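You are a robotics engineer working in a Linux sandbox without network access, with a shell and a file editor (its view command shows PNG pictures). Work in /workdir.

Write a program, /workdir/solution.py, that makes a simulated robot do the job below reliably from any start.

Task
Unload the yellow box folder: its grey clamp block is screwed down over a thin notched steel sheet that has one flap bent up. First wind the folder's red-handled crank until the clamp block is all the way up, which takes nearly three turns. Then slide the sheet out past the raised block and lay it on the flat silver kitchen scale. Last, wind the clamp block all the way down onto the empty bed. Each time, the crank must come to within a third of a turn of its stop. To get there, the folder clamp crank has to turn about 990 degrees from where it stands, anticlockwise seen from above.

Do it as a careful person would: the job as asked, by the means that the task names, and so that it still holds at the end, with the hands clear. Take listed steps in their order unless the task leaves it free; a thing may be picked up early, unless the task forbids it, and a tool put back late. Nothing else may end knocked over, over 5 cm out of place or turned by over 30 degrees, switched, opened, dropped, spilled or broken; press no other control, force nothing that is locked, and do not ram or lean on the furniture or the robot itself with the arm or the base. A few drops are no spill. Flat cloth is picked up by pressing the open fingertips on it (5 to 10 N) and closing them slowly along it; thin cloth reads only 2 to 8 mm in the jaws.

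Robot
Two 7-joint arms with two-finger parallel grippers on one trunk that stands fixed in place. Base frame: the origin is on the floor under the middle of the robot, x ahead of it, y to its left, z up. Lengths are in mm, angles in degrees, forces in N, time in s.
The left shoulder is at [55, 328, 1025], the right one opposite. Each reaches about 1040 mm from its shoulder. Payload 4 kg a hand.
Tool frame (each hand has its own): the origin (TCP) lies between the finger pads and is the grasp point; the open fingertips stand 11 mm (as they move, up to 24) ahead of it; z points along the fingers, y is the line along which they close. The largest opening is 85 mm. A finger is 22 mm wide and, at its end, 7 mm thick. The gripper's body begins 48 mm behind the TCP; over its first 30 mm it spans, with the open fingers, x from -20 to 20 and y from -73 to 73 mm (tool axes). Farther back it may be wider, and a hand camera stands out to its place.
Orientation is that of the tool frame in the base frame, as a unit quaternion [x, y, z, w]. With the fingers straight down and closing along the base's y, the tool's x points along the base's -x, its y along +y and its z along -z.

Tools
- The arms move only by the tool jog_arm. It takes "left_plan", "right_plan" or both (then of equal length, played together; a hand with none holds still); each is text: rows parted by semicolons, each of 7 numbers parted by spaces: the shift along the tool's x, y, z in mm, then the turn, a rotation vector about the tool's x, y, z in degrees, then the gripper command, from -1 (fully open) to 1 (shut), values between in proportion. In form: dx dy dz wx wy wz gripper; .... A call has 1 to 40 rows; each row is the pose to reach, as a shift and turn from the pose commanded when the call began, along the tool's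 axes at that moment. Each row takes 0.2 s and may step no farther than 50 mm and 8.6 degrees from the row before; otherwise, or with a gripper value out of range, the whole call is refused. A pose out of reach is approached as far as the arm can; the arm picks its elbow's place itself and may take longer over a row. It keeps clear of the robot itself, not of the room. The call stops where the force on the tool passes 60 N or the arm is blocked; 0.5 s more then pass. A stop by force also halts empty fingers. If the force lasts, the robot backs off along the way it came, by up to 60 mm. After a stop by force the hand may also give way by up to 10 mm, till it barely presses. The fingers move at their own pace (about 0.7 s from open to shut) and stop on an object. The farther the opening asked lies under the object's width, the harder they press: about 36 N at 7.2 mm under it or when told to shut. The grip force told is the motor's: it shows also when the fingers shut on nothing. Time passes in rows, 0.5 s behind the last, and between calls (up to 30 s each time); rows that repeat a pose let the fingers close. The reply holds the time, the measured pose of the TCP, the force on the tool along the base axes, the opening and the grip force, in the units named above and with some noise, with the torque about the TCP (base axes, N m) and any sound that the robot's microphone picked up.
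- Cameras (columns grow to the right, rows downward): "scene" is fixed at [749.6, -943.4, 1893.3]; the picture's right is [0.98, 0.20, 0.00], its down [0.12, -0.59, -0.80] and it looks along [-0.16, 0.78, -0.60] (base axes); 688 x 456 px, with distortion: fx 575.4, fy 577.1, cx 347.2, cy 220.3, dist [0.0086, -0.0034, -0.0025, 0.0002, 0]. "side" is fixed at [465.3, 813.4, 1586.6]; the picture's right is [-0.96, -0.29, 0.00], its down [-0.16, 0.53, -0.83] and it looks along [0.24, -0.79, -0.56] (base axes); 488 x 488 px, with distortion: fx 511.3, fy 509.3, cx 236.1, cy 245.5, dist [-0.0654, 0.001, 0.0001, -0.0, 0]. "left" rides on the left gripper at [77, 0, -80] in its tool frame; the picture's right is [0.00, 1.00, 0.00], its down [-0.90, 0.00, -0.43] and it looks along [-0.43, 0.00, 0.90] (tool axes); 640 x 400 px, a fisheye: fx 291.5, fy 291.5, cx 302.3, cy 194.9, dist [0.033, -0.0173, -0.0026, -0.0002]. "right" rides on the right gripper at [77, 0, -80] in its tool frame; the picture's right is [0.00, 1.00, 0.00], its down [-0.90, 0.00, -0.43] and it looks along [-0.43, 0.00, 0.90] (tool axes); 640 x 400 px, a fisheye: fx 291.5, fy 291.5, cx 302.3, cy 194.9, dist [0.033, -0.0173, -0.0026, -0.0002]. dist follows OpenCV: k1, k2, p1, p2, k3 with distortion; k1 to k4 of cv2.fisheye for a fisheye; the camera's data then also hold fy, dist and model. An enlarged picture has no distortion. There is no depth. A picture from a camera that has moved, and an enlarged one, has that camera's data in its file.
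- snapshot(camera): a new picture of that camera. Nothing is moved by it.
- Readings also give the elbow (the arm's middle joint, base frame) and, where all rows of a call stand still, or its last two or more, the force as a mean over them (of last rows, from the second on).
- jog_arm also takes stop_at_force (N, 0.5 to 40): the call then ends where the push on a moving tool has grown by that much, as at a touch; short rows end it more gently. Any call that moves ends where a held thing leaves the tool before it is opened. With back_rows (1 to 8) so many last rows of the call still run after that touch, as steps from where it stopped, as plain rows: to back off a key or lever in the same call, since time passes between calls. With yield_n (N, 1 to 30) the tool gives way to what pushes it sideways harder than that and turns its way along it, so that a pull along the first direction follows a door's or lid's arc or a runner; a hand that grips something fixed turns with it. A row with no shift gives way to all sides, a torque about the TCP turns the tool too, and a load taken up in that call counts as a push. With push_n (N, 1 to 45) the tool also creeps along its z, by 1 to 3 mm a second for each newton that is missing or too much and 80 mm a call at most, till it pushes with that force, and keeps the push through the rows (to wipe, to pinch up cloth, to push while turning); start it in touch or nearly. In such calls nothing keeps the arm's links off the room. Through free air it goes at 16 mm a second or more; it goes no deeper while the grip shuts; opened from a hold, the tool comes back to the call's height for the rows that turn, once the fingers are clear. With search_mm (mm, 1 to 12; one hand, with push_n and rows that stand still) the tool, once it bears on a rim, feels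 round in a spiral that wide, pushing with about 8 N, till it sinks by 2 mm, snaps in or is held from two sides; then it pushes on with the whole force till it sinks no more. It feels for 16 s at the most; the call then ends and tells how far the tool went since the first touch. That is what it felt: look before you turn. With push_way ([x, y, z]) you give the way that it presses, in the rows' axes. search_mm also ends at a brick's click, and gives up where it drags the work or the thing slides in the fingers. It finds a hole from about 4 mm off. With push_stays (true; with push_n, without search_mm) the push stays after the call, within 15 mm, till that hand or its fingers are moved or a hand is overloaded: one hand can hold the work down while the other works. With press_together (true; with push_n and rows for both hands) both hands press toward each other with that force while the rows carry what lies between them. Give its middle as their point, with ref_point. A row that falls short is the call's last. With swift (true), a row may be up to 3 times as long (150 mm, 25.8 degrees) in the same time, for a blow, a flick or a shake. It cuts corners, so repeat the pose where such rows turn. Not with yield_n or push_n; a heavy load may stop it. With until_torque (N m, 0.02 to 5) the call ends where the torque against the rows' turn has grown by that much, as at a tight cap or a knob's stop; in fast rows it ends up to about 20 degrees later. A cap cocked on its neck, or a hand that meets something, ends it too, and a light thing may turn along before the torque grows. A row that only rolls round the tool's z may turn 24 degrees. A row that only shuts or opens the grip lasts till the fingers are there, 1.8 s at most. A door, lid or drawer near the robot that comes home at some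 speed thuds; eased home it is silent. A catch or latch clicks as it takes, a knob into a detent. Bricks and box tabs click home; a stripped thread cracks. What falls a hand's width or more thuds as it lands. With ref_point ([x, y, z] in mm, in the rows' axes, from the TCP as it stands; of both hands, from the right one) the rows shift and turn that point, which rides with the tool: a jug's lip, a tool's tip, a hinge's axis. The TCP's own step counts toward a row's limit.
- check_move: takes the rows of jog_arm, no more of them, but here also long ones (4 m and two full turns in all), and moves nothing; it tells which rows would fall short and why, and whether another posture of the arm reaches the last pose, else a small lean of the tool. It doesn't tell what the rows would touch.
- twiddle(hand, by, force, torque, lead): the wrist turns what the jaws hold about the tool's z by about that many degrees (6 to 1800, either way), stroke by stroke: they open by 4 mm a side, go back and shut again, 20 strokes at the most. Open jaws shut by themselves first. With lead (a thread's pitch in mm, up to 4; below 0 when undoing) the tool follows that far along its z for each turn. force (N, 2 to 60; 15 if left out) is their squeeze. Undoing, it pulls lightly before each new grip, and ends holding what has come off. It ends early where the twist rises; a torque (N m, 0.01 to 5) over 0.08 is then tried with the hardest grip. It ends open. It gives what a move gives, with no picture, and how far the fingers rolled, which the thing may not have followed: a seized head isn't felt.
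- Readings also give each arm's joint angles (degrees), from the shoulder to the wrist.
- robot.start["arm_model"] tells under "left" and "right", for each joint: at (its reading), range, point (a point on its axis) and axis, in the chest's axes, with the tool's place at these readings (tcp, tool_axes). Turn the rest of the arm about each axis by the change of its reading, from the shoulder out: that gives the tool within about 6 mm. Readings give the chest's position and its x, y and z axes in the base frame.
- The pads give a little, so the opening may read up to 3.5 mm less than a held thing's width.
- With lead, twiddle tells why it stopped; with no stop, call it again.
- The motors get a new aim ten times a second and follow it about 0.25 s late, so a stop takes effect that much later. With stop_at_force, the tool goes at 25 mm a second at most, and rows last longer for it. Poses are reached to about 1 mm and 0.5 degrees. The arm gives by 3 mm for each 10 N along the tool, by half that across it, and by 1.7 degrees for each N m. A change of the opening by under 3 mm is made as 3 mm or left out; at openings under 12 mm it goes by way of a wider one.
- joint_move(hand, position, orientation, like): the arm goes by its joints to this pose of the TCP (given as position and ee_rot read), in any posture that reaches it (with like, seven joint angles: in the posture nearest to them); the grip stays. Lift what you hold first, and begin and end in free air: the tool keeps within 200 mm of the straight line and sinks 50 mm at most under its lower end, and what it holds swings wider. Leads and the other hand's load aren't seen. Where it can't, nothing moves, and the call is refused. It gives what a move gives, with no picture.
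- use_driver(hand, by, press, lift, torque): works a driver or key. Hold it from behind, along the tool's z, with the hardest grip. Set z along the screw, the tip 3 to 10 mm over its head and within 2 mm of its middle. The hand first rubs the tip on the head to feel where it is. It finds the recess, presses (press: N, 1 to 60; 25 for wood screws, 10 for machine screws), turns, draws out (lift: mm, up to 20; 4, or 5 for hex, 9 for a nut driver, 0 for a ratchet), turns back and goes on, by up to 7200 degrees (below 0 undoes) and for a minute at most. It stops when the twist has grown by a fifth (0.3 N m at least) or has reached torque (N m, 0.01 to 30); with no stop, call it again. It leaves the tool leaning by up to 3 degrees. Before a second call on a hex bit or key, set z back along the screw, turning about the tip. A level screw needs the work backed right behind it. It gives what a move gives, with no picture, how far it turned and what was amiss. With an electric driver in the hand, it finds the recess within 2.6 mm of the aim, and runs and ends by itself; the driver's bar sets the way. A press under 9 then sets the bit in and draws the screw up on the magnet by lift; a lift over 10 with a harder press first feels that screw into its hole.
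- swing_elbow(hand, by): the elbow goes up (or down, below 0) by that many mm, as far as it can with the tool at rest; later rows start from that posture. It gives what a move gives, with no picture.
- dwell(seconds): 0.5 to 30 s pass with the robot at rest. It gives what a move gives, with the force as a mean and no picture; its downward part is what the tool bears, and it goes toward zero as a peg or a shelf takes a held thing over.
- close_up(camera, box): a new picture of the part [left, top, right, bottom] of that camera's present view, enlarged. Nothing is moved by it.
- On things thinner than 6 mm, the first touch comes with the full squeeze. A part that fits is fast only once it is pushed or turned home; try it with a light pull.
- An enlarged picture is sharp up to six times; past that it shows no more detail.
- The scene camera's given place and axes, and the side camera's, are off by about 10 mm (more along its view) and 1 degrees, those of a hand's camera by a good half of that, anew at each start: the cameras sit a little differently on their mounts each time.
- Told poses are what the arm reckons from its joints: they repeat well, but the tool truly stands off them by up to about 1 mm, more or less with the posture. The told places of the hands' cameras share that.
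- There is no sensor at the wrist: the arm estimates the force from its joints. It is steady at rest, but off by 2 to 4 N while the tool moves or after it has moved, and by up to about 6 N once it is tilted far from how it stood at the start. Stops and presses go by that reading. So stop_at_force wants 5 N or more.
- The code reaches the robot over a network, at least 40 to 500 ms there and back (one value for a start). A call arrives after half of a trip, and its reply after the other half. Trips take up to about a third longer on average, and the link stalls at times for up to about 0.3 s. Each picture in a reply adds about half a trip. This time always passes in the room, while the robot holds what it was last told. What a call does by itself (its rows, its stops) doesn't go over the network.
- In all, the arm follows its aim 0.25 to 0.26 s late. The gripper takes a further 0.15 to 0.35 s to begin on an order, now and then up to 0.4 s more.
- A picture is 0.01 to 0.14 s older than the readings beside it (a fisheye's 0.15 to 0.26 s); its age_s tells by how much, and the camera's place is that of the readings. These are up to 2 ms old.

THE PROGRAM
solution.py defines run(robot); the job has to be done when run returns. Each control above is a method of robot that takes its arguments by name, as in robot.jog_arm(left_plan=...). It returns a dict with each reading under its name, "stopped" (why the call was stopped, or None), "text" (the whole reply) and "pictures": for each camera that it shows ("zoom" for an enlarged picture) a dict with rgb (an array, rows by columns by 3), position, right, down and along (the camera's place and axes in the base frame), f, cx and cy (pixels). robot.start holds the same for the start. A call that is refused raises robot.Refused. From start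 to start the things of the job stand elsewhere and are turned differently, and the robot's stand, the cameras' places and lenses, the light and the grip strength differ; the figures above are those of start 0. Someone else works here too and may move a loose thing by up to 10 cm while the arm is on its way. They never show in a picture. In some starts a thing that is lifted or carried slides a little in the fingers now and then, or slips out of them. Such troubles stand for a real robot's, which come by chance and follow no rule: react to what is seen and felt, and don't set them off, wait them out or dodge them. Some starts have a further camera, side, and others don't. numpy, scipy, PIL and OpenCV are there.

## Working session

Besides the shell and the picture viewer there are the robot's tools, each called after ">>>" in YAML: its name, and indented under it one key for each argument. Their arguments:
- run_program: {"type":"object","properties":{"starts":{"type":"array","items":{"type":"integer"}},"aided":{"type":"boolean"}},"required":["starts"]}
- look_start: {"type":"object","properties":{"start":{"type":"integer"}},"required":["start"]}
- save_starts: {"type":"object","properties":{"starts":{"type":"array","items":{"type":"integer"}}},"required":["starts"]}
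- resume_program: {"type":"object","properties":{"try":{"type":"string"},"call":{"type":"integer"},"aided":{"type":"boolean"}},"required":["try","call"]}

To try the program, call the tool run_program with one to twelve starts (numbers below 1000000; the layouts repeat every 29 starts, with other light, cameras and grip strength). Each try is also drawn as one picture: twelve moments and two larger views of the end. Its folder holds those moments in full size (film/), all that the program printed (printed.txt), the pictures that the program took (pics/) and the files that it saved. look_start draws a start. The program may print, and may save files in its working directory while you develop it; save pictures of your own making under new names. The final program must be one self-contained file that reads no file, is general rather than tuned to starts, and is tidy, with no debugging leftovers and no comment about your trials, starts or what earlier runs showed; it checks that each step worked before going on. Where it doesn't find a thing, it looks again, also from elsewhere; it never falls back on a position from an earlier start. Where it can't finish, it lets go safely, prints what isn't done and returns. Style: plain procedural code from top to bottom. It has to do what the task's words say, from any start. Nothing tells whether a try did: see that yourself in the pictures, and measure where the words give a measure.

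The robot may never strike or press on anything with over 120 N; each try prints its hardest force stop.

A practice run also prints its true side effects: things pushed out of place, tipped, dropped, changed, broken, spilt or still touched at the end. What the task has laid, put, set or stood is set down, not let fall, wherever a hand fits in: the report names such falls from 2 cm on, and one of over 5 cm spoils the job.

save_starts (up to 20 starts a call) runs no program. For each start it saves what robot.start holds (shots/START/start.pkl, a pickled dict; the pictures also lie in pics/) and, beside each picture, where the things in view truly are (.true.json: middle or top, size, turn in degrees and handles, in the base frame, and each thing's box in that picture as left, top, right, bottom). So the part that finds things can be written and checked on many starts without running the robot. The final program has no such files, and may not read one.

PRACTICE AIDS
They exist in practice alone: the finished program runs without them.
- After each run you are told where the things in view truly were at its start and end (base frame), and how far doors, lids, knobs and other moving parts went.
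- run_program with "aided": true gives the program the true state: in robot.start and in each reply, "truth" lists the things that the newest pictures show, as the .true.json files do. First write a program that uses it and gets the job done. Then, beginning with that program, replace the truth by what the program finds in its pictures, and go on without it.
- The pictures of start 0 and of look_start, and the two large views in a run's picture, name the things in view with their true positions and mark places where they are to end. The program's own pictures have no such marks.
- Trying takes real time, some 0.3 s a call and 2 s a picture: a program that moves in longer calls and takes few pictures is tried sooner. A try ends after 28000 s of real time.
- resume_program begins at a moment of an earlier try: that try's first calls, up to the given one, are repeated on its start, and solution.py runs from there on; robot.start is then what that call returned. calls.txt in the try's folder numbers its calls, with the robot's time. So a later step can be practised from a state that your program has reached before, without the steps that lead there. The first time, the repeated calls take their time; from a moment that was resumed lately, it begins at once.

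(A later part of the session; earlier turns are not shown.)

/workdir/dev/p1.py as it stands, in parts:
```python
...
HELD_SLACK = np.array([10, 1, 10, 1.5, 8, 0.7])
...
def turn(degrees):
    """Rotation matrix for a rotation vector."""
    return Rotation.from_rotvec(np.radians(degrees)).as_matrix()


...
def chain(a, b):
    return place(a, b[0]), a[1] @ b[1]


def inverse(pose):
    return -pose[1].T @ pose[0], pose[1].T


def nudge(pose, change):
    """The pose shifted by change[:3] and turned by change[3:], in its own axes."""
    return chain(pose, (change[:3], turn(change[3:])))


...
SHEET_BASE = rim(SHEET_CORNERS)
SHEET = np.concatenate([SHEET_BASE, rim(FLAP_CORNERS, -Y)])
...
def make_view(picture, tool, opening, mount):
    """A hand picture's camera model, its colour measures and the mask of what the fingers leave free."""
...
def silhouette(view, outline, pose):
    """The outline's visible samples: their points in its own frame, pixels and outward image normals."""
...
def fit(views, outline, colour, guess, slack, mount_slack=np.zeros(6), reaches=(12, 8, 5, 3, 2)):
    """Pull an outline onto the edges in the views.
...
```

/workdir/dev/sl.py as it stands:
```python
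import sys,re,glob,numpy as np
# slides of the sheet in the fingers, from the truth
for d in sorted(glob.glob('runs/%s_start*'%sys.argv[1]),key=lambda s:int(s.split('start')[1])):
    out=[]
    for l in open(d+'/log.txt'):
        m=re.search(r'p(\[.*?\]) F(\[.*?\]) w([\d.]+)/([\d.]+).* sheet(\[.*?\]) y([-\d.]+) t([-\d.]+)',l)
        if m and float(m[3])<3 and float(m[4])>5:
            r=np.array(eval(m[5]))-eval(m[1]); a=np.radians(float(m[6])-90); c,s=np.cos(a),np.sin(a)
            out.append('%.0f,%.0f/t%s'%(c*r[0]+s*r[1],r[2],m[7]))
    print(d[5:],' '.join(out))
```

View /workdir/runs/020_start11/film.png

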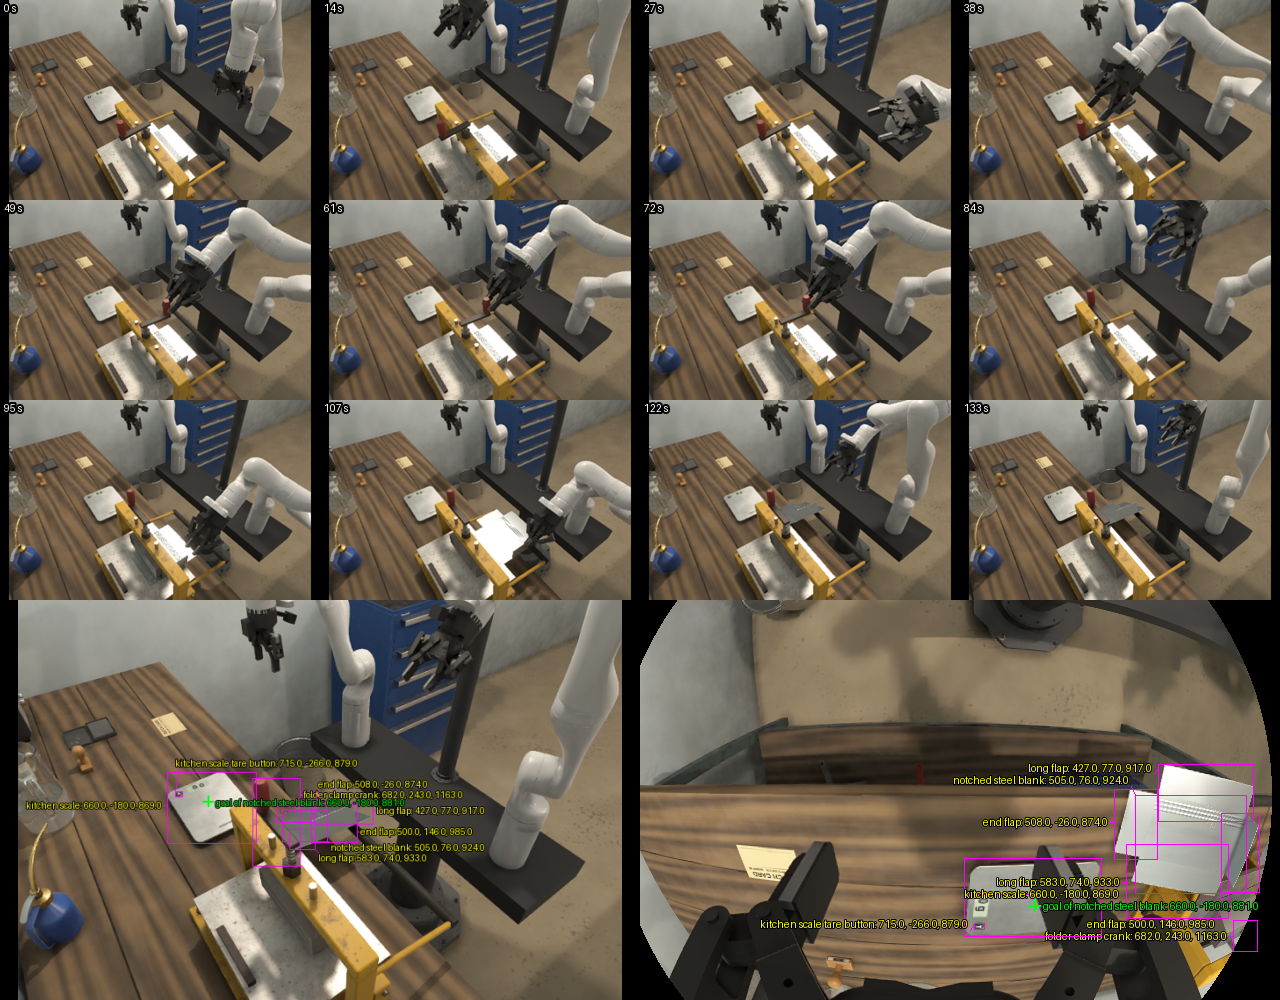

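```bash
cd /workdir && grep -n "## fit" runs/020_start2/log.txt | sed -n '/./p' | awk -F'),' '{print $0}' | cut -c1-120 | grep -E ", 0\.[4-9]|, 1\.0" | tail -22; for s in 1 20 16 19; do echo == $s; sed -n '/!!!!/,$p' runs/020_start$s/log.txt | grep -E "^## fit.*, (0\.[4-9]|1\.0)|find_|pinch|lies_on|sheet\[" | cut -c1-200 | awk '{ if ($1=="##") print; else {i=index($0,"sheet["); s=substr($0,i); if (s!=p) print $1,$2,$4,$5,$6,s; p=s} }' | head -34; done
```

```text
7:## fit -> (P([685.1, 178.1, 967.9] [0.0, 0.0, 0.3]), 0.7, [-0.03, 0.01, 0.01, -0.17, 0.07, 0.19])
22:## fit -> (P([681.4, 178.1, 959.9] [0.0, 0.0, -0.0]), 0.76, [0.1, 4.14, 2.05, -0.67, 0.02, 0.22])
57:## fit -> (P([657.9, -282.5, 878.2] [0.0, 0.0, -0.0]), 1.0, [0.0, 0.0, 0.0, 0.0, 0.0, 0.0])
58:## fit -> (P([515.7, -78.1, 877.9] [-0.0, -0.0, -91.2]), 0.68, [0.0, 0.0, 0.0, 0.0, 0.0, 0.0])
59:## fit -> (P([515.7, -78.1, 877.9] [0.0, 0.0, 88.8]), 0.68, [0.0, 0.0, 0.0, 0.0, 0.0, 0.0])
60:## fit -> (P([706.8, 83.8, 877.8] [0.0, 0.0, 85.8]), 0.41, [0.0, 0.0, 0.0, 0.0, 0.0, 0.0])
66:## fit -> (P([630.3, 177.9, 959.8] [0.0, 0.0, -0.1]), 0.92, [0.0, 0.0, 0.0, 0.0, 0.0, 0.0])
81:## fit -> (P([491.6, 177.6, 1009.8] [0.8, 4.0, -0.4]), 0.69, [0.0, 0.0, 0.0, 0.0, 0.0, 0.0])
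84:## fit -> (P([491.9, 177.3, 1010.0] [0.8, 4.3, -0.5]), 0.73, [0.0, 0.0, 0.0, 0.0, 0.0, 0.0])
100:## fit -> (P([488.5, -74.1, 914.9] [-0.7, 9.4, 1.0]), 0.39, [0.0, 0.0, 0.0, 0.0, 0.0, 0.0])
102:## fit -> (P([658.6, -276.8, 875.6] [-5.7, 0.9, -92.4]), 0.41, [0.0, 0.0, 0.0, 0.0, 0.0, 0.0])
103:## fit -> (P([664.3, -70.1, 864.8] [0.8, 2.4, 89.1]), 0.42, [0.0, 0.0, 0.0, 0.0, 0.0, 0.0])
104:## fit -> (P([665.0, -70.3, 864.1] [0.8, 2.2, 89.1]), 0.43, [0.0, 0.0, 0.0, 0.0, 0.0, 0.0])
109:## fit -> (P([465.7, -122.9, 929.8] [-3.4, 0.6, 179.6]), 0.28, [0.0, 0.0, 0.0, 0.0, 0.0, 0.0])
115:## fit -> (P([680.9, -265.0, 853.0] [-4.3, 8.4, -4.9]), 0.55, [0.0, 0.0, 0.0, 0.0, 0.0, 0.0])
120:## fit -> (P([533.0, -148.9, 878.1] [0.0, 0.0, 0.2]), 0.51, [0.0, 0.0, 0.0, 0.0, 0.0, 0.0])
121:## fit -> (P([533.0, -173.8, 878.1] [0.0, 0.0, 0.1]), 0.5, [0.0, 0.0, 0.0, 0.0, 0.0, 0.0])
123:## fit -> (P([533.0, -281.4, 878.2] [0.0, 0.0, 0.2]), 0.48, [0.0, 0.0, 0.0, 0.0, 0.0, 0.0])
145:## fit -> (P([634.0, -252.6, 879.1] [1.1, -1.2, 0.5]), 0.41, [0.0, 0.0, 0.0, 0.0, 0.0, 0.0])
159:## fit -> (P([645.5, -264.3, 861.5] [2.1, -3.0, 1.0]), 0.37, [0.0, 0.0, 0.0, 0.0, 0.0, 0.0])
== 1
52 jog_a p[473.6, 230.9, 1041.8] sheet[501.0, 142.0, 946.0] y90.0 t8
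## find_seated_sheet -> None
## fit -> (P([501.2, 143.1, 944.3] [-1.2, -7.8, 0.1]), 0.82, [0.0, 0.0, 0.0, 0.0, 0.0, 0.0])
## fit -> (P([501.4, 141.6, 944.1] [14.8, -1.1, -179.1]), 0.51, [0.0, 0.0, 0.0, 0.0, 0.0, 0.0])
## fit -> (P([534.1, 319.3, 871.3] [3.0, 5.2, 88.7]), 0.42, [0.0, 0.0, 0.0, 0.0, 0.0, 0.0])
## find_loose_sheet -> P([501.2, 143.1, 944.3] [-1.2, -7.8, 0.1])
## fit -> (P([660.5, -229.7, 878.2] [0.0, 0.0, 0.3]), 1.0, [0.0, 0.0, 0.0, 0.0, 0.0, 0.0])
## fit -> (P([660.9, -229.8, 878.3] [0.0, 0.0, 0.9]), 1.0, [0.0, 0.0, 0.0, 0.0, 0.0, 0.0])
## fit -> (P([660.5, -229.5, 878.3] [0.0, 0.0, -0.5]), 1.0, [0.0, 0.0, 0.0, 0.0, 0.0, 0.0])
## lies_on -> False
64 jog_a p[472.2, 233.6, 970.2] sheet[500.0, 143.0, 946.0] y90.0 t8
## pinch -> True
65 jog_a p[471.2, 235.9, 971.5] sheet[499.0, 145.0, 948.0] y90.0 t8
66 jog_a p[469.3, 235.2, 972.5] sheet[497.0, 144.0, 950.0] y90.0 t8
67 jog_a p[473.4, 233.6, 1041.4] sheet[499.0, 144.0, 1012.0] y90.0 t1
## fit -> (P([498.8, 143.1, 1009.7] [-0.3, 0.3, -0.0]), 0.76, [0.0, 0.0, 0.0, 0.0, 0.0, 0.0])
69 jog_a p[474.6, 10.1, 1041.6] sheet[500.0, -80.0, 1012.0] y90.0 t1
70 jog_a p[566.2, -52.3, 1030.2] sheet[536.0, -140.0, 1001.0] y56.0 t1
71 jog_a p[564.2, -52.2, 959.9] sheet[533.0, -140.0, 930.0] y55.0 t1
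## fit -> (P([532.4, -141.0, 927.1] [0.4, 0.0, -35.3]), 0.76, [0.0, 0.0, 0.0, 0.0, 0.0, 0.0])
## fit -> (P([660.1, -231.3, 878.6] [0.0, 0.0, 0.7]), 1.0, [0.0, 0.0, 0.0, 0.0, 0.0, 0.0])
## fit -> (P([659.1, -230.9, 878.8] [0.0, 0.0, 0.1]), 1.0, [0.0, 0.0, 0.0, 0.0, 0.0, 0.0])
## fit -> (P([661.7, -231.9, 878.2] [0.0, 0.0, 1.7]), 0.96, [0.0, 0.0, 0.0, 0.0, 0.0, 0.0])
73 jog_a p[671.5, -127.3, 961.2] sheet[642.0, -216.0, 932.0] y56.0 t1
74 jog_a p[671.1, -129.0, 931.1] sheet[640.0, -217.0, 902.0] y55.0 t1
## fit -> (P([638.7, -218.0, 899.5] [-0.1, -0.5, -35.1]), 0.94, [0.0, 0.0, 0.0, 0.0, 0.0, 0.0])
76 jog_a p[673.3, -128.2, 911.0] sheet[642.0, -216.0, 881.0] y55.0 t1
77 jog_a p[673.2, -128.2, 911.0] sheet[642.0, -216.0, 878.0] y55.0 t0
## find_seated_sheet -> None
## fit -> (P([642.8, -215.1, 876.5] [-0.9, 0.0, -35.0]), 0.8, [0.0, 0.0, 0.0, 0.0, 0.0, 0.0])
## fit -> (P([642.8, -215.3, 876.1] [-1.0, -0.1, -35.0]), 0.79, [0.0, 0.0, 0.0, 0.0, 0.0, 0.0])
## fit -> (P([641.9, -215.8, 877.6] [-1.5, 1.3, 145.3]), 0.46, [0.0, 0.0, 0.0, 0.0, 0.0, 0.0])
## fit -> (P([642.8, -215.3, 876.1] [-1.0, -0.1, -34.9]), 0.79, [0.0, 0.0, 0.0, 0.0, 0.0, 0.0])
## fit -> (P([641.9, -215.9, 877.5] [-1.5, 1.2, 145.2]), 0.46, [0.0, 0.0, 0.0, 0.0, 0.0, 0.0])
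== 20
55 jog_a p[610.1, -154.9, 1029.3] sheet[586.0, -245.0, 872.0] y56.0 t9
## find_seated_sheet -> None
## fit -> (P([583.4, -243.6, 870.1] [1.1, -8.0, -34.9]), 0.81, [0.0, 0.0, 0.0, 0.0, 0.0, 0.0])
## fit -> (P([583.5, -243.7, 869.9] [1.1, -8.1, -34.9]), 0.79, [0.0, 0.0, 0.0, 0.0, 0.0, 0.0])
## fit -> (P([583.5, -243.8, 869.7] [1.0, -8.2, -34.9]), 0.79, [0.0, 0.0, 0.0, 0.0, 0.0, 0.0])
## find_loose_sheet -> P([583.4, -243.6, 870.1] [1.1, -8.0, -34.9])
## fit -> (P([707.7, -330.5, 880.4] [0.0, 0.0, 0.2]), 1.0, [0.0, 0.0, 0.0, 0.0, 0.0, 0.0])
## fit -> (P([707.8, -330.6, 880.4] [0.0, 0.0, -0.0]), 1.0, [0.0, 0.0, 0.0, 0.0, 0.0, 0.0])
## fit -> (P([707.7, -330.5, 880.4] [0.0, 0.0, 0.5]), 1.0, [0.0, 0.0, 0.0, 0.0, 0.0, 0.0])
## lies_on -> False
67 jog_a p[608.8, -154.4, 902.5] sheet[585.0, -246.0, 873.0] y55.0 t9
## pinch -> True
68 jog_a p[609.3, -151.5, 906.0] sheet[586.0, -243.0, 876.0] y55.0 t9
69 jog_a p[609.8, -154.1, 984.3] sheet[586.0, -245.0, 955.0] y55.0 t9
70 jog_a p[609.0, -155.4, 1030.9] sheet[581.0, -246.0, 1003.0] y55.0 t1
71 jog_a p[609.5, -154.7, 960.9] sheet[582.0, -245.0, 933.0] y55.0 t1
## fit -> (P([577.0, -242.3, 934.8] [-0.4, 0.3, -35.1]), 0.47, [0.0, 0.0, 0.0, 0.0, 0.0, 0.0])
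## fit -> (P([706.1, -332.0, 880.9] [0.0, 0.0, -0.1]), 0.92, [0.0, 0.0, 0.0, 0.0, 0.0, 0.0])
## fit -> (P([706.1, -332.0, 880.9] [0.0, 0.0, 0.1]), 0.92, [0.0, 0.0, 0.0, 0.0, 0.0, 0.0])
73 jog_a p[714.3, -232.5, 961.7] sheet[686.0, -323.0, 932.0] y55.0 t1
74 jog_a p[714.3, -230.9, 931.1] sheet[686.0, -321.0, 903.0] y55.0 t1
## fit -> (P([682.4, -319.2, 904.9] [-0.6, 1.1, -35.3]), 0.7, [0.0, 0.0, 0.0, 0.0, 0.0, 0.0])
76 jog_a p[715.2, -231.7, 909.6] sheet[688.0, -322.0, 881.0] y55.0 t2
77 jog_a p[715.4, -231.7, 909.9] sheet[688.0, -322.0, 879.0] y55.0 t0
## find_seated_sheet -> None
## fit -> (P([685.1, -320.6, 878.1] [-1.3, 0.8, -34.9]), 0.77, [0.0, 0.0, 0.0, 0.0, 0.0, 0.0])
## fit -> (P([685.2, -320.7, 877.6] [-1.4, 0.6, -34.9]), 0.77, [0.0, 0.0, 0.0, 0.0, 0.0, 0.0])
## fit -> (P([684.6, -321.4, 877.9] [-0.9, 1.5, 145.2]), 0.45, [0.0, 0.0, 0.0, 0.0, 0.0, 0.0])
## fit -> (P([685.2, -320.9, 877.3] [-1.5, 0.5, -34.9]), 0.77, [0.0, 0.0, 0.0, 0.0, 0.0, 0.0])
## fit -> (P([684.6, -321.4, 877.8] [-0.9, 1.5, 145.2]), 0.45, [0.0, 0.0, 0.0, 0.0, 0.0, 0.0])
## find_loose_sheet -> P([685.1, -320.6, 878.1] [-1.3, 0.8, -34.9])
## fit -> (P([706.7, -328.9, 880.9] [0.0, 0.0, -0.1]), 1.0, [0.0, 0.0, 0.0, 0.0, 0.0, 0.0])
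## fit -> (P([706.9, -328.7, 880.9] [0.0, 0.0, -0.4]), 1.0, [0.0, 0.0, 0.0, 0.0, 0.0, 0.0])
## fit -> (P([710.0, -331.2, 880.9] [0.0, 0.0, 2.6]), 0.68, [0.0, 0.0, 0.0, 0.0, 0.0, 0.0])
== 16
54 jog_a p[612.0, -104.5, 963.7] sheet[579.0, -193.0, 871.0] y55.0 t10
## find_seated_sheet -> None
## fit -> (P([579.8, -193.1, 869.1] [2.5, -8.2, -35.6]), 0.89, [0.0, 0.0, 0.0, 0.0, 0.0, 0.0])
## fit -> (P([544.6, -195.3, 870.2] [-0.5, 0.8, 47.2]), 0.39, [0.0, 0.0, 0.0, 0.0, 0.0, 0.0])
## fit -> (P([579.8, -193.2, 868.9] [2.5, -8.2, -35.6]), 0.9, [0.0, 0.0, 0.0, 0.0, 0.0, 0.0])
## fit -> (P([579.8, -193.2, 868.8] [2.4, -8.3, -35.6]), 0.9, [0.0, 0.0, 0.0, 0.0, 0.0, 0.0])
## find_loose_sheet -> P([579.8, -193.2, 868.9] [2.5, -8.2, -35.6])
## fit -> (P([710.8, -280.7, 878.9] [0.0, 0.0, -0.0]), 1.0, [0.0, 0.0, 0.0, 0.0, 0.0, 0.0])
## fit -> (P([710.9, -280.7, 878.9] [0.0, 0.0, -0.2]), 1.0, [0.0, 0.0, 0.0, 0.0, 0.0, 0.0])
## fit -> (P([710.7, -280.8, 878.9] [0.0, 0.0, 0.2]), 1.0, [0.0, 0.0, 0.0, 0.0, 0.0, 0.0])
## lies_on -> False
66 jog_a p[606.8, -104.3, 903.1] sheet[579.0, -192.0, 871.0] y55.0 t9
## pinch -> True
67 jog_a p[605.2, -103.3, 907.1] sheet[577.0, -191.0, 874.0] y55.0 t10
68 jog_a p[606.6, -103.9, 984.3] sheet[579.0, -192.0, 952.0] y55.0 t10
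69 jog_a p[612.7, -105.7, 1030.0] sheet[581.0, -194.0, 997.0] y55.0 t1
70 jog_a p[612.3, -105.4, 959.3] sheet[580.0, -193.0, 927.0] y55.0 t1
## fit -> (P([578.5, -191.9, 927.4] [0.4, 1.0, -35.1]), 0.77, [0.0, 0.0, 0.0, 0.0, 0.0, 0.0])
## fit -> (P([709.6, -281.5, 879.5] [0.0, 0.0, 0.2]), 1.0, [0.0, 0.0, 0.0, 0.0, 0.0, 0.0])
## fit -> (P([710.2, -281.8, 879.2] [0.0, 0.0, 0.6]), 0.98, [0.0, 0.0, 0.0, 0.0, 0.0, 0.0])
72 jog_a p[721.4, -182.6, 961.1] sheet[690.0, -270.0, 929.0] y55.0 t0
73 jog_a p[720.3, -181.9, 930.7] sheet[689.0, -270.0, 898.0] y55.0 t0
## fit -> (P([687.1, -268.7, 898.9] [0.2, -0.1, -35.0]), 0.91, [0.0, 0.0, 0.0, 0.0, 0.0, 0.0])
75 jog_a p[721.2, -183.0, 912.0] sheet[690.0, -272.0, 880.0] y55.0 t0
76 jog_a p[721.2, -183.1, 912.2] sheet[690.0, -271.0, 879.0] y55.0 t0
## find_seated_sheet -> None
## fit -> (P([690.8, -270.9, 877.4] [-0.6, 0.6, -34.9]), 0.8, [0.0, 0.0, 0.0, 0.0, 0.0, 0.0])
## fit -> (P([690.8, -271.0, 877.1] [-0.7, 0.5, -34.9]), 0.81, [0.0, 0.0, 0.0, 0.0, 0.0, 0.0])
## fit -> (P([690.2, -271.9, 877.3] [-1.4, 0.9, 145.3]), 0.46, [0.0, 0.0, 0.0, 0.0, 0.0, 0.0])
## fit -> (P([690.9, -271.1, 876.8] [-0.8, 0.4, -34.9]), 0.81, [0.0, 0.0, 0.0, 0.0, 0.0, 0.0])
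## fit -> (P([690.2, -271.9, 877.2] [-1.5, 1.0, 145.4]), 0.46, [0.0, 0.0, 0.0, 0.0, 0.0, 0.0])
## find_loose_sheet -> P([690.8, -271.0, 877.1] [-0.7, 0.5, -34.9])
## fit -> (P([708.9, -280.0, 879.4] [0.0, 0.0, 0.0]), 1.0, [0.0, 0.0, 0.0, 0.0, 0.0, 0.0])
## fit -> (P([695.1, -289.6, 879.5] [0.0, 0.0, 10.3]), 0.58, [0.0, 0.0, 0.0, 0.0, 0.0, 0.0])
== 19
56 jog_a p[719.9, -130.7, 962.0] sheet[690.0, -218.0, 878.0] y55.0 t0
## find_seated_sheet -> None
## fit -> (P([691.0, -217.3, 878.1] [-0.4, 0.7, -35.1]), 0.76, [0.0, 0.0, 0.0, 0.0, 0.0, 0.0])
## fit -> (P([691.0, -217.4, 877.7] [-0.5, 0.6, -35.1]), 0.76, [0.0, 0.0, 0.0, 0.0, 0.0, 0.0])
## fit -> (P([690.3, -218.5, 877.7] [-1.3, 0.8, 145.1]), 0.46, [0.0, 0.0, 0.0, 0.0, 0.0, 0.0])
## fit -> (P([691.1, -217.6, 877.3] [-0.7, 0.5, -35.1]), 0.77, [0.0, 0.0, 0.0, 0.0, 0.0, 0.0])
## fit -> (P([690.4, -218.5, 877.6] [-1.3, 0.9, 145.1]), 0.45, [0.0, 0.0, 0.0, 0.0, 0.0, 0.0])
## find_loose_sheet -> P([691.1, -217.6, 877.3] [-0.7, 0.5, -35.1])
## fit -> (P([709.9, -230.1, 879.5] [0.0, 0.0, -0.0]), 1.0, [0.0, 0.0, 0.0, 0.0, 0.0, 0.0])
## fit -> (P([718.8, -224.7, 879.5] [0.0, 0.0, -6.8]), 0.65, [0.0, 0.0, 0.0, 0.0, 0.0, 0.0])
## fit -> (P([698.5, -238.8, 879.6] [0.0, 0.0, 9.3]), 0.68, [0.0, 0.0, 0.0, 0.0, 0.0, 0.0])
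## lies_on -> True
84 jog_a p[728.5, 157.4, 1189.7] 84 jog_a t194 p[728.5, 157.4, 1189.7] F[3.9, 1.0, 0.1] w23.1/43.2 q[-18, 60, -111, 80, 112, 88, -60] ey453 ez1239 stopped in row 7 (left hand): the force on the tool changed by as much as was asked; t
85 jog_a p[728.5, 157.3, 1189.8] sheet[690.0, -218.0, 878.0] y55.0 t0
```

```bash
cd /workdir && cat > dev/ov.py <<'EOF'
import pickle,sys,numpy as np,cv2
exec(open('dev/p1.py').read()); exec(open('dev/p2.py').read())
def load(run): return pickle.load(open('runs/%s/views.pkl'%run,'rb'))
def mk(v): return make_view(v['pic'],v['pose'],v['w'],v['mount'])
def draw(v,outline,pose,col=(255,0,0),img=None):
    view=mk(v)
    if img is None: img=cv2.resize(np.ascontiguousarray(v['pic']['rgb']).astype(np.uint8),None,fx=1.5,fy=1.5)
    for p in silhouette(view,outline,pose)[1]: cv2.circle(img,tuple(int(x) for x in (p+0.5)*1.5),2,col,-1)
    return img
def save(name,imgs,cols=2):
    while len(imgs)%cols: imgs.append(imgs[0]*0)
    cv2.imwrite(name,np.vstack([np.hstack(imgs[i:i+cols]) for i in range(0,len(imgs),cols)])[...,::-1])
EOF
python - <<'EOF'
exec(open('dev/ov.py').read())
V=load('020_start2')
a=draw(V[9],SHEET_BASE,(np.array([491.6,177.6,1009.8]),turn([0.8,4,-0.4])))
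V2=load('020_start11')
b=draw(V2[9],SHEET_BASE,(np.array([499,280,1010.]),turn([0,0,0])))
c=draw(V2[11],SHEET,(np.array([505,76,924.]),turn([26,-6,2])))
d=draw(V2[12],SHEET,(np.array([505,76,924.]),turn([26,-6,2])))
save('dev/o.png',[a,b,c,d])
EOF
```

```text
(no output)
```

View /workdir/dev/o.png

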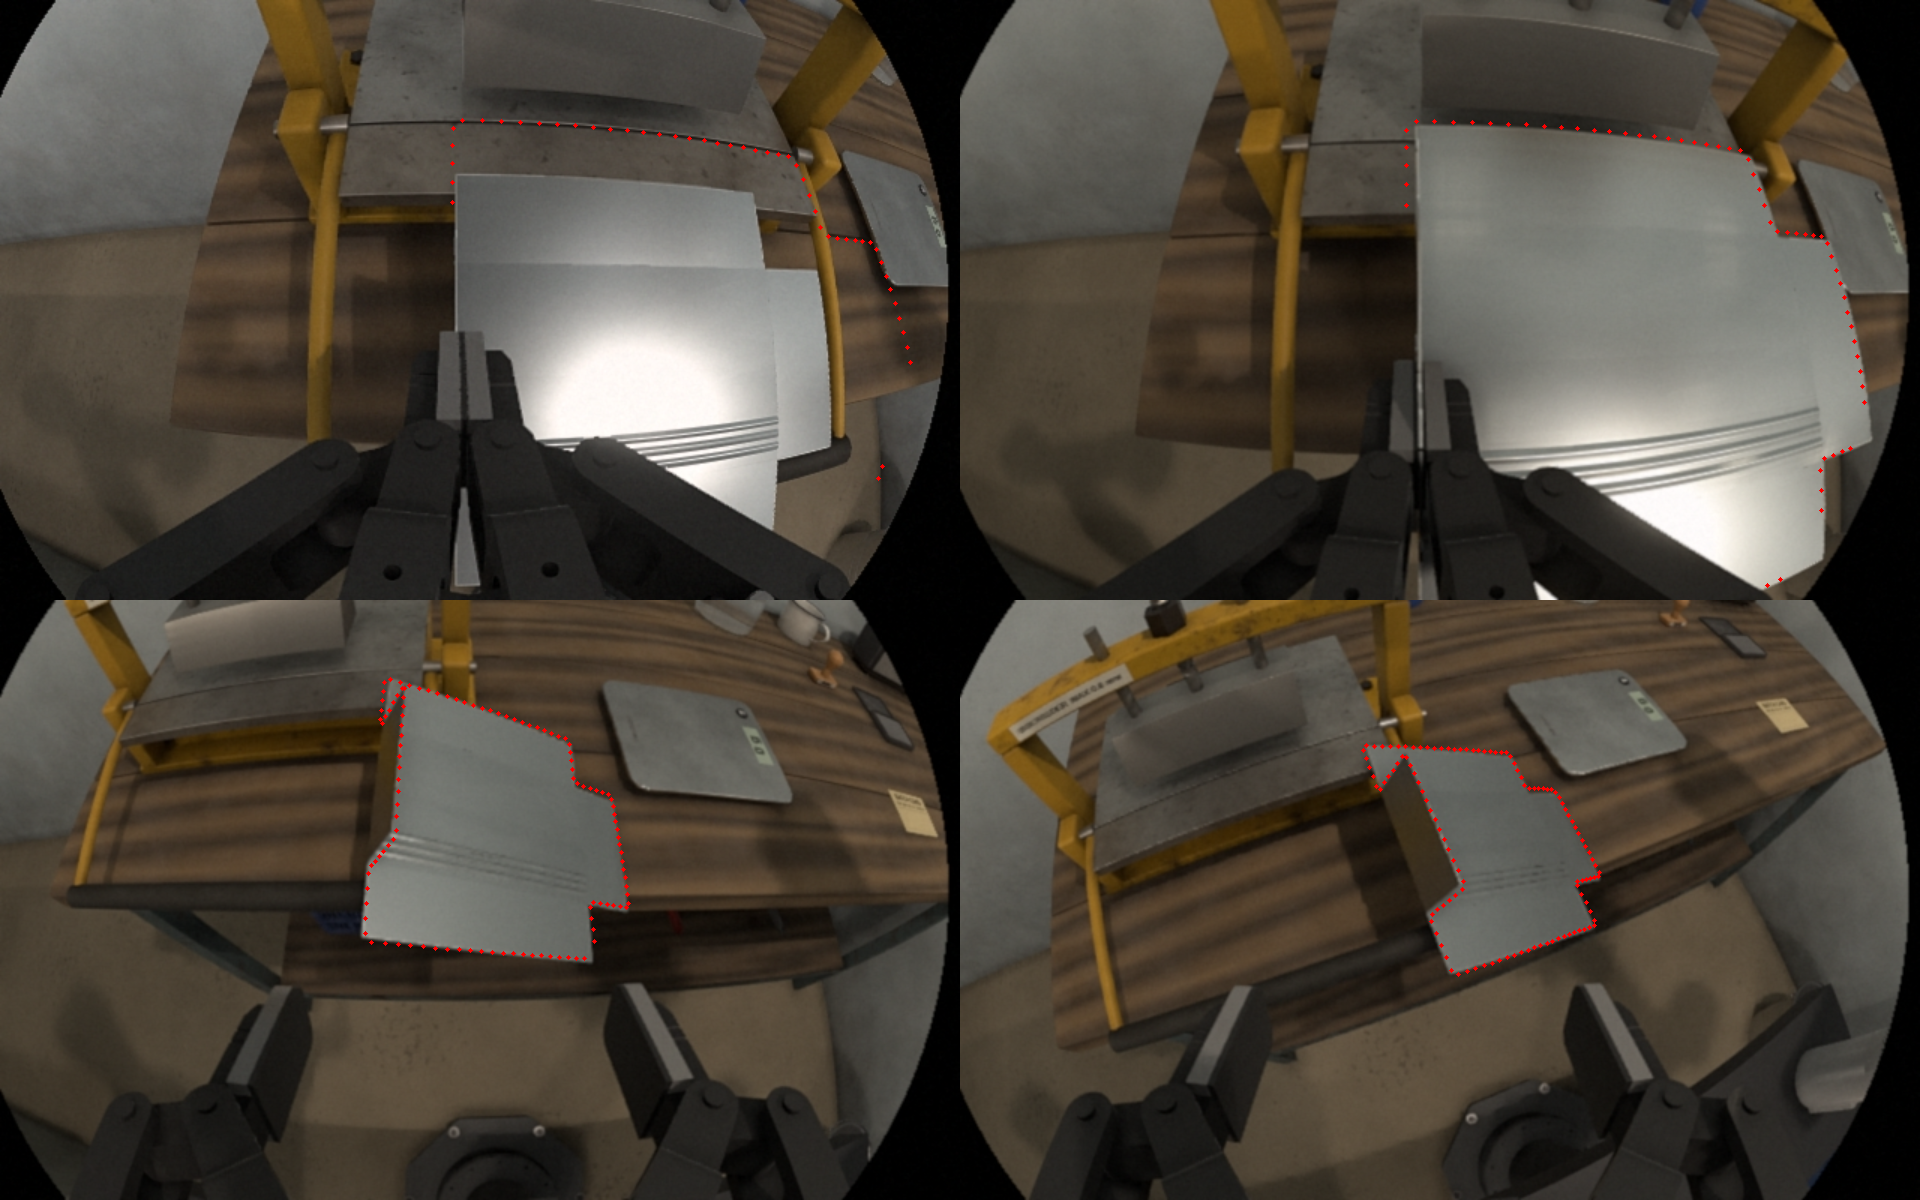

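```bash
cd /workdir && python - <<'EOF'
import glob,re,collections
H=collections.defaultdict(list)
for f in sorted(glob.glob('runs/*_start*/log.txt')):
    for l in open(f):
        m=re.search(r' w([\d.]+)/([\d.]+)',l)
        if m and float(m[1])<4 and float(m[2])>10: H[float(m[1])].append((float(m[2]),f.split('/')[1]))
for w in sorted(H): print(w,len(H[w]),min(H[w])[0],max(H[w])[0], sorted(set(x[1] for x in H[w]))[:6] if len(H[w])<25 else '')
EOF
```

```text
0.0 21 23.5 35.6 ['012_start0', '012_start2', '012_start256', '020_start1', '020_start11', '020_start16']
0.6 2 27.2 27.5 ['015_start423']
0.7 24 21.6 36.5 ['011_start8', '015_start404', '015_start406', '015_start415', '017_start8', '020_start19']
0.8 138 15.2 36.8 
0.9 55 19.7 33.9 
1.0 10 23.1 24.0 ['015_start421']
1.1 113 19.2 32.9 
1.2 192 14.4 30.5 
1.3 38 18.0 29.3 
```

```bash
cd /workdir && for r in 012_start0 012_start2 012_start256; do echo == $r; grep -n -B2 -A2 " w0.0/[1-9][0-9]" runs/$r/log.txt | cut -c1-220 | head -12; done
```

```text
== 012_start0
28-17 jog_a t42 p[725.9, 402.3, 1196.5] F[8.1, 0.1, 3.9] w23.1/35.5 q[-3, 15, 9, 86, -25, 27, 27] ey341   now175.1 sheet[680.0, 330.0, 960.0] y90.0 t0
29-18 jog_a t45 p[633.4, 342.9, 1198.1] F[-8.0, 11.3, 2.2] w22.4/35.6 q[7, 2, 8, 101, 0, 22, 0] ey334   now258.9 sheet[680.0, 330.0, 960.0] y90.0 t0
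30:19 jog_a t47 p[663.5, 279.3, 1199.0] F[0.9, 1.9, 1.6] w0.0/25.8 q[14, 6, 7, 96, 13, 24, -17] ey324 stopped in row 7 (left hand): the held thing left the tool; the commanded pose is now the measured one  now331.2 sheet
31-20 jog_a t49 p[664.0, 279.0, 1198.8] F[0.1, 3.3, 1.0] w54.7/0.0 q[14, 6, 7, 96, 13, 24, -17] ey324   now334.8 sheet[680.0, 330.0, 960.0] y90.0 t0
32-21 jog_a t50 p[590.1, 278.6, 1251.1] F[1.7, 3.4, -0.3] w54.7/0.0 q[16, -4, 5, 97, 16, 34, -19] ey344   now334.8 sheet[680.0, 330.0, 960.0] y90.0 t0
--
43-29 jog_a t66 p[758.0, 393.6, 1203.5] F[5.9, 2.1, 1.0] w23.1/35.8 q[-16, 19, -11, 79, -5, 27, 10] ey372   now511.3 sheet[680.0, 330.0, 960.0] y90.0 t0
44-30 jog_a t69 p[644.3, 364.4, 1205.4] F[4.7, 11.1, 1.8] w22.8/35.9 q[-19, 4, -15, 98, -5, 23, 7] ey343   now601.0 sheet[680.0, 330.0, 960.0] y90.0 t0
45:31 jog_a t72 p[650.5, 271.5, 1208.0] F[-0.2, 2.7, 1.6] w0.0/29.0 q[-6, 5, -16, 96, 20, 26, -22] ey339 stopped in row 8 (left hand): the held thing left the tool; the commanded pose is now the measured one  now682.9 sh
46-32 jog_a t73 p[649.8, 272.2, 1207.7] F[2.3, 2.4, 1.4] w55.9/0.1 q[-6, 5, -16, 96, 20, 25, -22] ey339   now682.9 sheet[680.0, 330.0, 960.0] y90.0 t0
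47-33 jog_a t75 p[576.0, 273.0, 1259.1] F[0.1, 2.7, 2.3] w55.9/0.0 q[-7, -6, -15, 97, 9, 34, -13] ey330   now682.9 sheet[680.0, 330.0, 960.0] y90.0 t0
--
== 012_start2
28-17 jog_a t41 p[673.4, 254.4, 1194.7] F[7.6, -0.8, 5.6] w23.1/40.3 q[4, 8, -4, 95, 7, 22, -7] ey331   now174.5 sheet[630.0, 180.0, 960.0] y90.0 t0
29-18 jog_a t44 p[576.7, 180.7, 1196.8] F[-22.2, 2.5, 3.9] w16.1/40.4 q[12, -2, -12, 104, 32, 28, -39] ey338   now272.2 sheet[630.0, 180.0, 960.0] y90.0 t0
30:19 jog_a t45 p[581.3, 145.5, 1197.4] F[-3.1, 0.0, 3.6] w0.0/32.7 q[14, 1, -15, 102, 37, 30, -46] ey334 stopped in row 3 (left hand): the held thing left the tool; the commanded pose is now the measured one  now299.3 s
31-20 jog_a t47 p[581.5, 145.9, 1196.8] F[0.0, 0.3, 5.2] w55.2/0.1 q[14, 1, -14, 102, 37, 30, -46] ey334   now299.2 sheet[630.0, 180.0, 960.0] y90.0 t0
32-21 jog_a t48 p[509.0, 155.4, 1249.2] F[1.9, -1.6, 4.5] w55.2/0.0 q[16, -10, -15, 101, 28, 40, -38] ey356   now299.2 sheet[630.0, 180.0, 960.0] y90.0 t0
--
43-29 jog_a t64 p[745.6, 210.8, 1202.5] F[7.4, -7.9, 2.4] w23.1/41.0 q[2, 19, -14, 80, 21, 28, -20] ey331   now474.8 sheet[630.0, 180.0, 960.0] y90.0 t0
44-30 jog_a t67 p[630.0, 248.1, 1204.5] F[9.9, 1.8, 4.2] w22.9/41.0 q[-10, 3, -20, 100, 12, 23, -14] ey338   now565.3 sheet[630.0, 180.0, 960.0] y90.0 t0
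45:31 jog_a t70 p[586.2, 137.0, 1206.5] F[-2.7, 0.4, 3.3] w0.0/29.7 q[0, 2, -31, 99, 38, 32, -46] ey336 stopped in row 11 (left hand): the held thing left the tool; the commanded pose is now the measured one  now666.4 sh
46-32 jog_a t72 p[586.7, 137.4, 1206.2] F[0.7, -0.9, 4.1] w55.2/0.1 q[0, 2, -31, 99, 38, 31, -46] ey336   now666.5 sheet[630.0, 180.0, 960.0] y90.0 t0
47-33 jog_a t73 p[513.3, 147.7, 1257.6] F[1.2, -1.5, 3.3] w55.2/0.1 q[1, -10, -28, 99, 21, 39, -33] ey337   now666.5 sheet[630.0, 180.0, 960.0] y90.0 t0
--
== 012_start256
28-17 jog_a t42 p[725.9, 302.8, 1192.6] F[10.6, -3.5, -0.4] w23.1/30.8 q[0, 14, -2, 87, -4, 23, 5] ey336   now175.2 sheet[680.0, 230.0, 960.0] y90.0 t0
29-18 jog_a t46 p[633.1, 241.3, 1194.8] F[-13.5, 10.6, -1.2] w21.9/31.8 q[14, 3, 1, 100, 22, 24, -26] ey329   now261.5 sheet[680.0, 230.0, 960.0] y90.0 t0
30:19 jog_a t48 p[659.6, 188.0, 1195.3] F[0.4, 1.2, -0.3] w0.0/24.1 q[20, 9, 1, 94, 30, 27, -36] ey313 stopped in row 6 (left hand): the held thing left the tool; the commanded pose is now the measured one  now323.3 shee
31-20 jog_a t49 p[659.5, 187.3, 1195.4] F[2.9, -2.2, -4.3] w55.3/0.1 q[20, 8, 0, 94, 30, 27, -36] ey313   now329.6 sheet[680.0, 230.0, 960.0] y90.0 t0
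32-21 jog_a t51 p[586.3, 191.5, 1247.1] F[0.6, -0.5, -0.1] w55.3/0.1 q[22, -2, -2, 95, 28, 37, -35] ey340   now329.6 sheet[680.0, 230.0, 960.0] y90.0 t0
--
43-29 jog_a t68 p[766.6, 290.2, 1200.9] F[8.5, -3.6, -0.6] w23.1/31.8 q[-7, 21, -14, 78, 10, 28, -6] ey354   now505.6 sheet[680.0, 230.0, 960.0] y90.0 t0
44-30 jog_a t70 p[651.4, 274.5, 1202.7] F[7.9, 4.6, -0.1] w22.8/31.5 q[-7, 5, -16, 97, 13, 24, -14] ey340   now592.8 sheet[680.0, 230.0, 960.0] y90.0 t0
45:31 jog_a t74 p[660.7, 185.8, 1202.7] F[1.5, -0.5, 0.0] w0.0/24.5 q[7, 9, -15, 92, 34, 30, -39] ey327 stopped in row 9 (left hand): the held thing left the tool; the commanded pose is now the measured one  now685.5 she
46-32 jog_a t75 p[661.1, 185.3, 1202.7] F[2.2, 1.2, -0.8] w55.9/0.0 q[7, 9, -15, 92, 34, 30, -39] ey327   now690.7 sheet[680.0, 230.0, 960.0] y90.0 t0
47-33 jog_a t77 p[587.1, 189.7, 1254.4] F[1.5, 0.2, -0.3] w55.9/0.0 q[6, -1, -17, 93, 26, 38, -33] ey337   now690.7 sheet[680.0, 230.0, 960.0] y90.0 t0
--
```

```bash
cd /workdir && cp dev/p1.py dev/p1_v2.py && cp dev/p2.py dev/p2_v2.py && cat > dev/ih.py <<'EOF'
exec(open('dev/ov.py').read())
import glob,re,os
from multiprocessing import Pool
def one(d):
    out=[]
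    t=open(d+'/log.txt').read()
    m=re.search(r'grasp_for -> P\((\[.*?\]) (\[.*?\])\)',t)
    if not m: return out
    hold=inverse((np.array(eval(m[1])),turn(eval(m[2]))))
    for k,v in enumerate(load(os.path.basename(d))):
        if not 0.3<v['w']<3: continue
        tr=[x for x in v['truth'] if x['name']=='notched steel blank']
        if not tr: continue
        tr=tr[0]; view=mk(v); e=chain(v['pose'],hold)
        res=[]
        for drop,tilt in ((0,0),(15,0),(10,12),(10,-12)):
            p,s,_=fit([view],SHEET_BASE,'steel',nudge(e,np.array([0,0,-drop,0,tilt,0.])),HELD_SLACK,reaches=(25,15,8,5,3,2))
            res.append((s,p[0]-tr['centre'],np.degrees(np.arccos(p[1][2,2]))-tr['tilt']))
        out.append((os.path.basename(d),k,np.round(np.array(tr['centre'])-e[0]),res))
    return out
if __name__=='__main__':
    ds=[d for d in sorted(glob.glob('runs/0*_start*')) if os.path.exists(d+'/views.pkl') and os.path.exists(d+'/log.txt')]
    with Pool(8) as P: R=sum(P.map(one,ds),[])
    print(len(R))
    for n,k,sl,res in R:
        a=res[0]; b=max(res,key=lambda r:r[0])
        if np.linalg.norm(a[1])>6 or np.linalg.norm(b[1])>6 or a[0]<0.6 or np.linalg.norm(sl)>10:
            print(n,k,'slide',sl,'| single %.2f'%a[0],np.round(a[1]),'%.0f'%a[2],'| multi %.2f'%b[0],np.round(b[1]),'%.0f'%b[2])
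EOF
nproc; python dev/ih.py
```

```text
2
68
017_start3 10 slide [-0.  1. -4.] | single 0.54 [ 0. -1. -1.] 1 | multi 0.54 [ 0. -1. -1.] 1
018_start3 10 slide [-0. -0. -2.] | single 0.52 [-0.  0.  0.] 0 | multi 0.52 [-0.  0.  0.] 0
018_start7 10 slide [ -2.   2. -11.] | single 0.64 [-1.  1. -0.] -0 | multi 0.64 [-1.  1. -0.] -0
018_start7 11 slide [ -1.   1. -11.] | single 0.93 [-2.  1. -1.] 0 | multi 0.93 [-2.  1. -1.] 0
019_start437 10 slide [ 0.  1. -1.] | single 0.52 [-2.  0. -0.] -1 | multi 0.52 [-2.  0. -0.] -1
019_start440 10 slide [-0. -0. -0.] | single 0.58 [ 0. -0. -2.] -1 | multi 0.60 [ 1. -1. -2.] -1
019_start451 10 slide [ 2. -2.  0.] | single 0.57 [-2.  2. -0.] 0 | multi 0.59 [-2.  1. -1.] 0
019_start454 10 slide [-1. -0. -0.] | single 0.60 [ 0.  0. -1.] 0 | multi 0.60 [ 0.  0. -1.] 0
020_start16 9 slide [ -1.  -0. -10.] | single 0.82 [ 0. -0.  3.] -1 | multi 0.82 [ 0. -0.  3.] -1
020_start19 10 slide [-1.  1. -0.] | single 0.53 [-1.  1. -0.] -0 | multi 0.55 [-1.  0. -1.] -1
020_start20 9 slide [ 5. -1. -2.] | single 0.82 [-7.  0.  4.] 1 | multi 0.82 [-7.  0.  4.] 0
020_start20 14 slide [ 3. -2.  3.] | single 0.47 [-5.  3.  2.] -0 | multi 0.49 [-5.  2.  1.] -0
020_start8 9 slide [ -0.   0. -12.] | single 0.44 [-2. -0.  8.] -16 | multi 0.49 [ 3. -0. -1.] -18
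```

```bash
cd /workdir && for r in 009 010 011 012 013 014 015 016 017; do python dev/sl.py $r 2>/dev/null; done | awk '{z0=""; big=0; for(i=2;i<=NF;i++){split($i,a,/[,\/t]+/); if(z0=="") {z0=a[2]; x0=a[1]} else if ((a[2]-z0)^2+(a[1]-x0)^2>20 || a[3]>3) big=1}; n++; if(big) print} END{print n}'
```

```text
011_start3 26,-31/t0 26,-32/t0 26,-32/t0 27,-32/t1 26,-31/t0 26,-37/t2 26,-37/t2 27,-38/t1 26,-39/t1 27,-38/t0
011_start14 24,-31/t0 24,-32/t0 24,-38/t0 25,-38/t0 25,-38/t1 25,-39/t1 25,-38/t0 25,-38/t1 25,-38/t0 24,-38/t0
012_start0 16,-239/t0 30,-248/t0 20,-254/t0 28,-34/t0 29,-35/t0 28,-34/t0 28,-34/t0 27,-35/t1 28,-36/t0 27,-36/t1 29,-36/t1 29,-36/t1 28,-36/t1 306,-326/t0 309,-318/t0
012_start2 49,-237/t0 44,-246/t0 49,-255/t0 26,-33/t0 27,-34/t1 27,-34/t0 26,-35/t0 25,-34/t0 26,-34/t0 26,-34/t0 27,-34/t0 27,-33/t1 27,-34/t0 313,-326/t0 312,-318/t0
012_start7 26,-30/t0 26,-32/t0 27,-33/t2 26,-33/t2 25,-43/t3 24,-49/t4 24,-48/t4 26,-46/t1 27,-46/t0 28,-46/t0
012_start11 26,-29/t0 26,-31/t1 26,-35/t0 26,-36/t0 26,-35/t0 26,-36/t1 26,-37/t1 25,-36/t0 26,-37/t0 27,-37/t1
012_start194 25,-30/t0 26,-32/t1 25,-35/t1 26,-35/t1 26,-34/t1 27,-36/t1 25,-36/t1 26,-34/t0 27,-35/t0 26,-34/t0
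012_start256 20,-235/t0 19,-243/t0 18,-250/t0 27,-30/t0 26,-31/t1 26,-33/t1 27,-35/t1 26,-34/t1 28,-34/t1 27,-34/t1 27,-32/t0 28,-32/t0 28,-32/t0
013_start7 26,-31/t0 27,-32/t1 27,-31/t0 26,-31/t0 26,-36/t1 27,-36/t2 25,-37/t2 27,-36/t0 27,-36/t0 26,-36/t0
014_start3 26,-31/t0 27,-32/t1 26,-31/t0 25,-39/t2 25,-39/t2 26,-40/t2 25,-39/t2 27,-37/t0 27,-37/t0 27,-37/t0
014_start7 28,-32/t0 28,-32/t0 28,-32/t0 26,-41/t4 25,-48/t7 25,-50/t8 24,-50/t7 32,-47/t0 32,-47/t1 31,-47/t1
015_start410 27,-28/t0 28,-29/t1 29,-32/t3 29,-35/t2 28,-34/t2 28,-35/t3 29,-34/t2 29,-35/t2 28,-36/t1 28,-36/t2
015_start415 28,-31/t0 28,-32/t1 31,-37/t3 31,-36/t4 30,-37/t3 30,-42/t0 29,-43/t1 30,-43/t1 29,-43/t1 30,-44/t1
015_start422 25,-31/t0 26,-32/t0 25,-32/t0 24,-37/t1 25,-37/t2 25,-38/t2 24,-38/t2 26,-35/t0 26,-37/t0 25,-36/t1
015_start423 28,-31/t0 28,-33/t1 28,-32/t1 27,-32/t0 28,-32/t0 28,-32/t1 28,-32/t0 28,-33/t0 28,-32/t0 28,-40/t3 28,-40/t3
016_start7 26,-31/t0 26,-32/t0 26,-31/t0 26,-32/t0 26,-32/t0 26,-32/t0 25,-40/t3 27,-38/t0 27,-38/t0 28,-37/t0
017_start3 25,-30/t0 25,-31/t1 26,-34/t1 26,-34/t1 25,-36/t1 25,-36/t0 24,-36/t0 24,-36/t1 26,-35/t0 25,-35/t0
017_start412 26,-31/t0 27,-32/t0 26,-32/t0 27,-32/t0 28,-35/t1 26,-41/t2 26,-41/t3 29,-39/t1 29,-39/t1 29,-39/t1
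39
```

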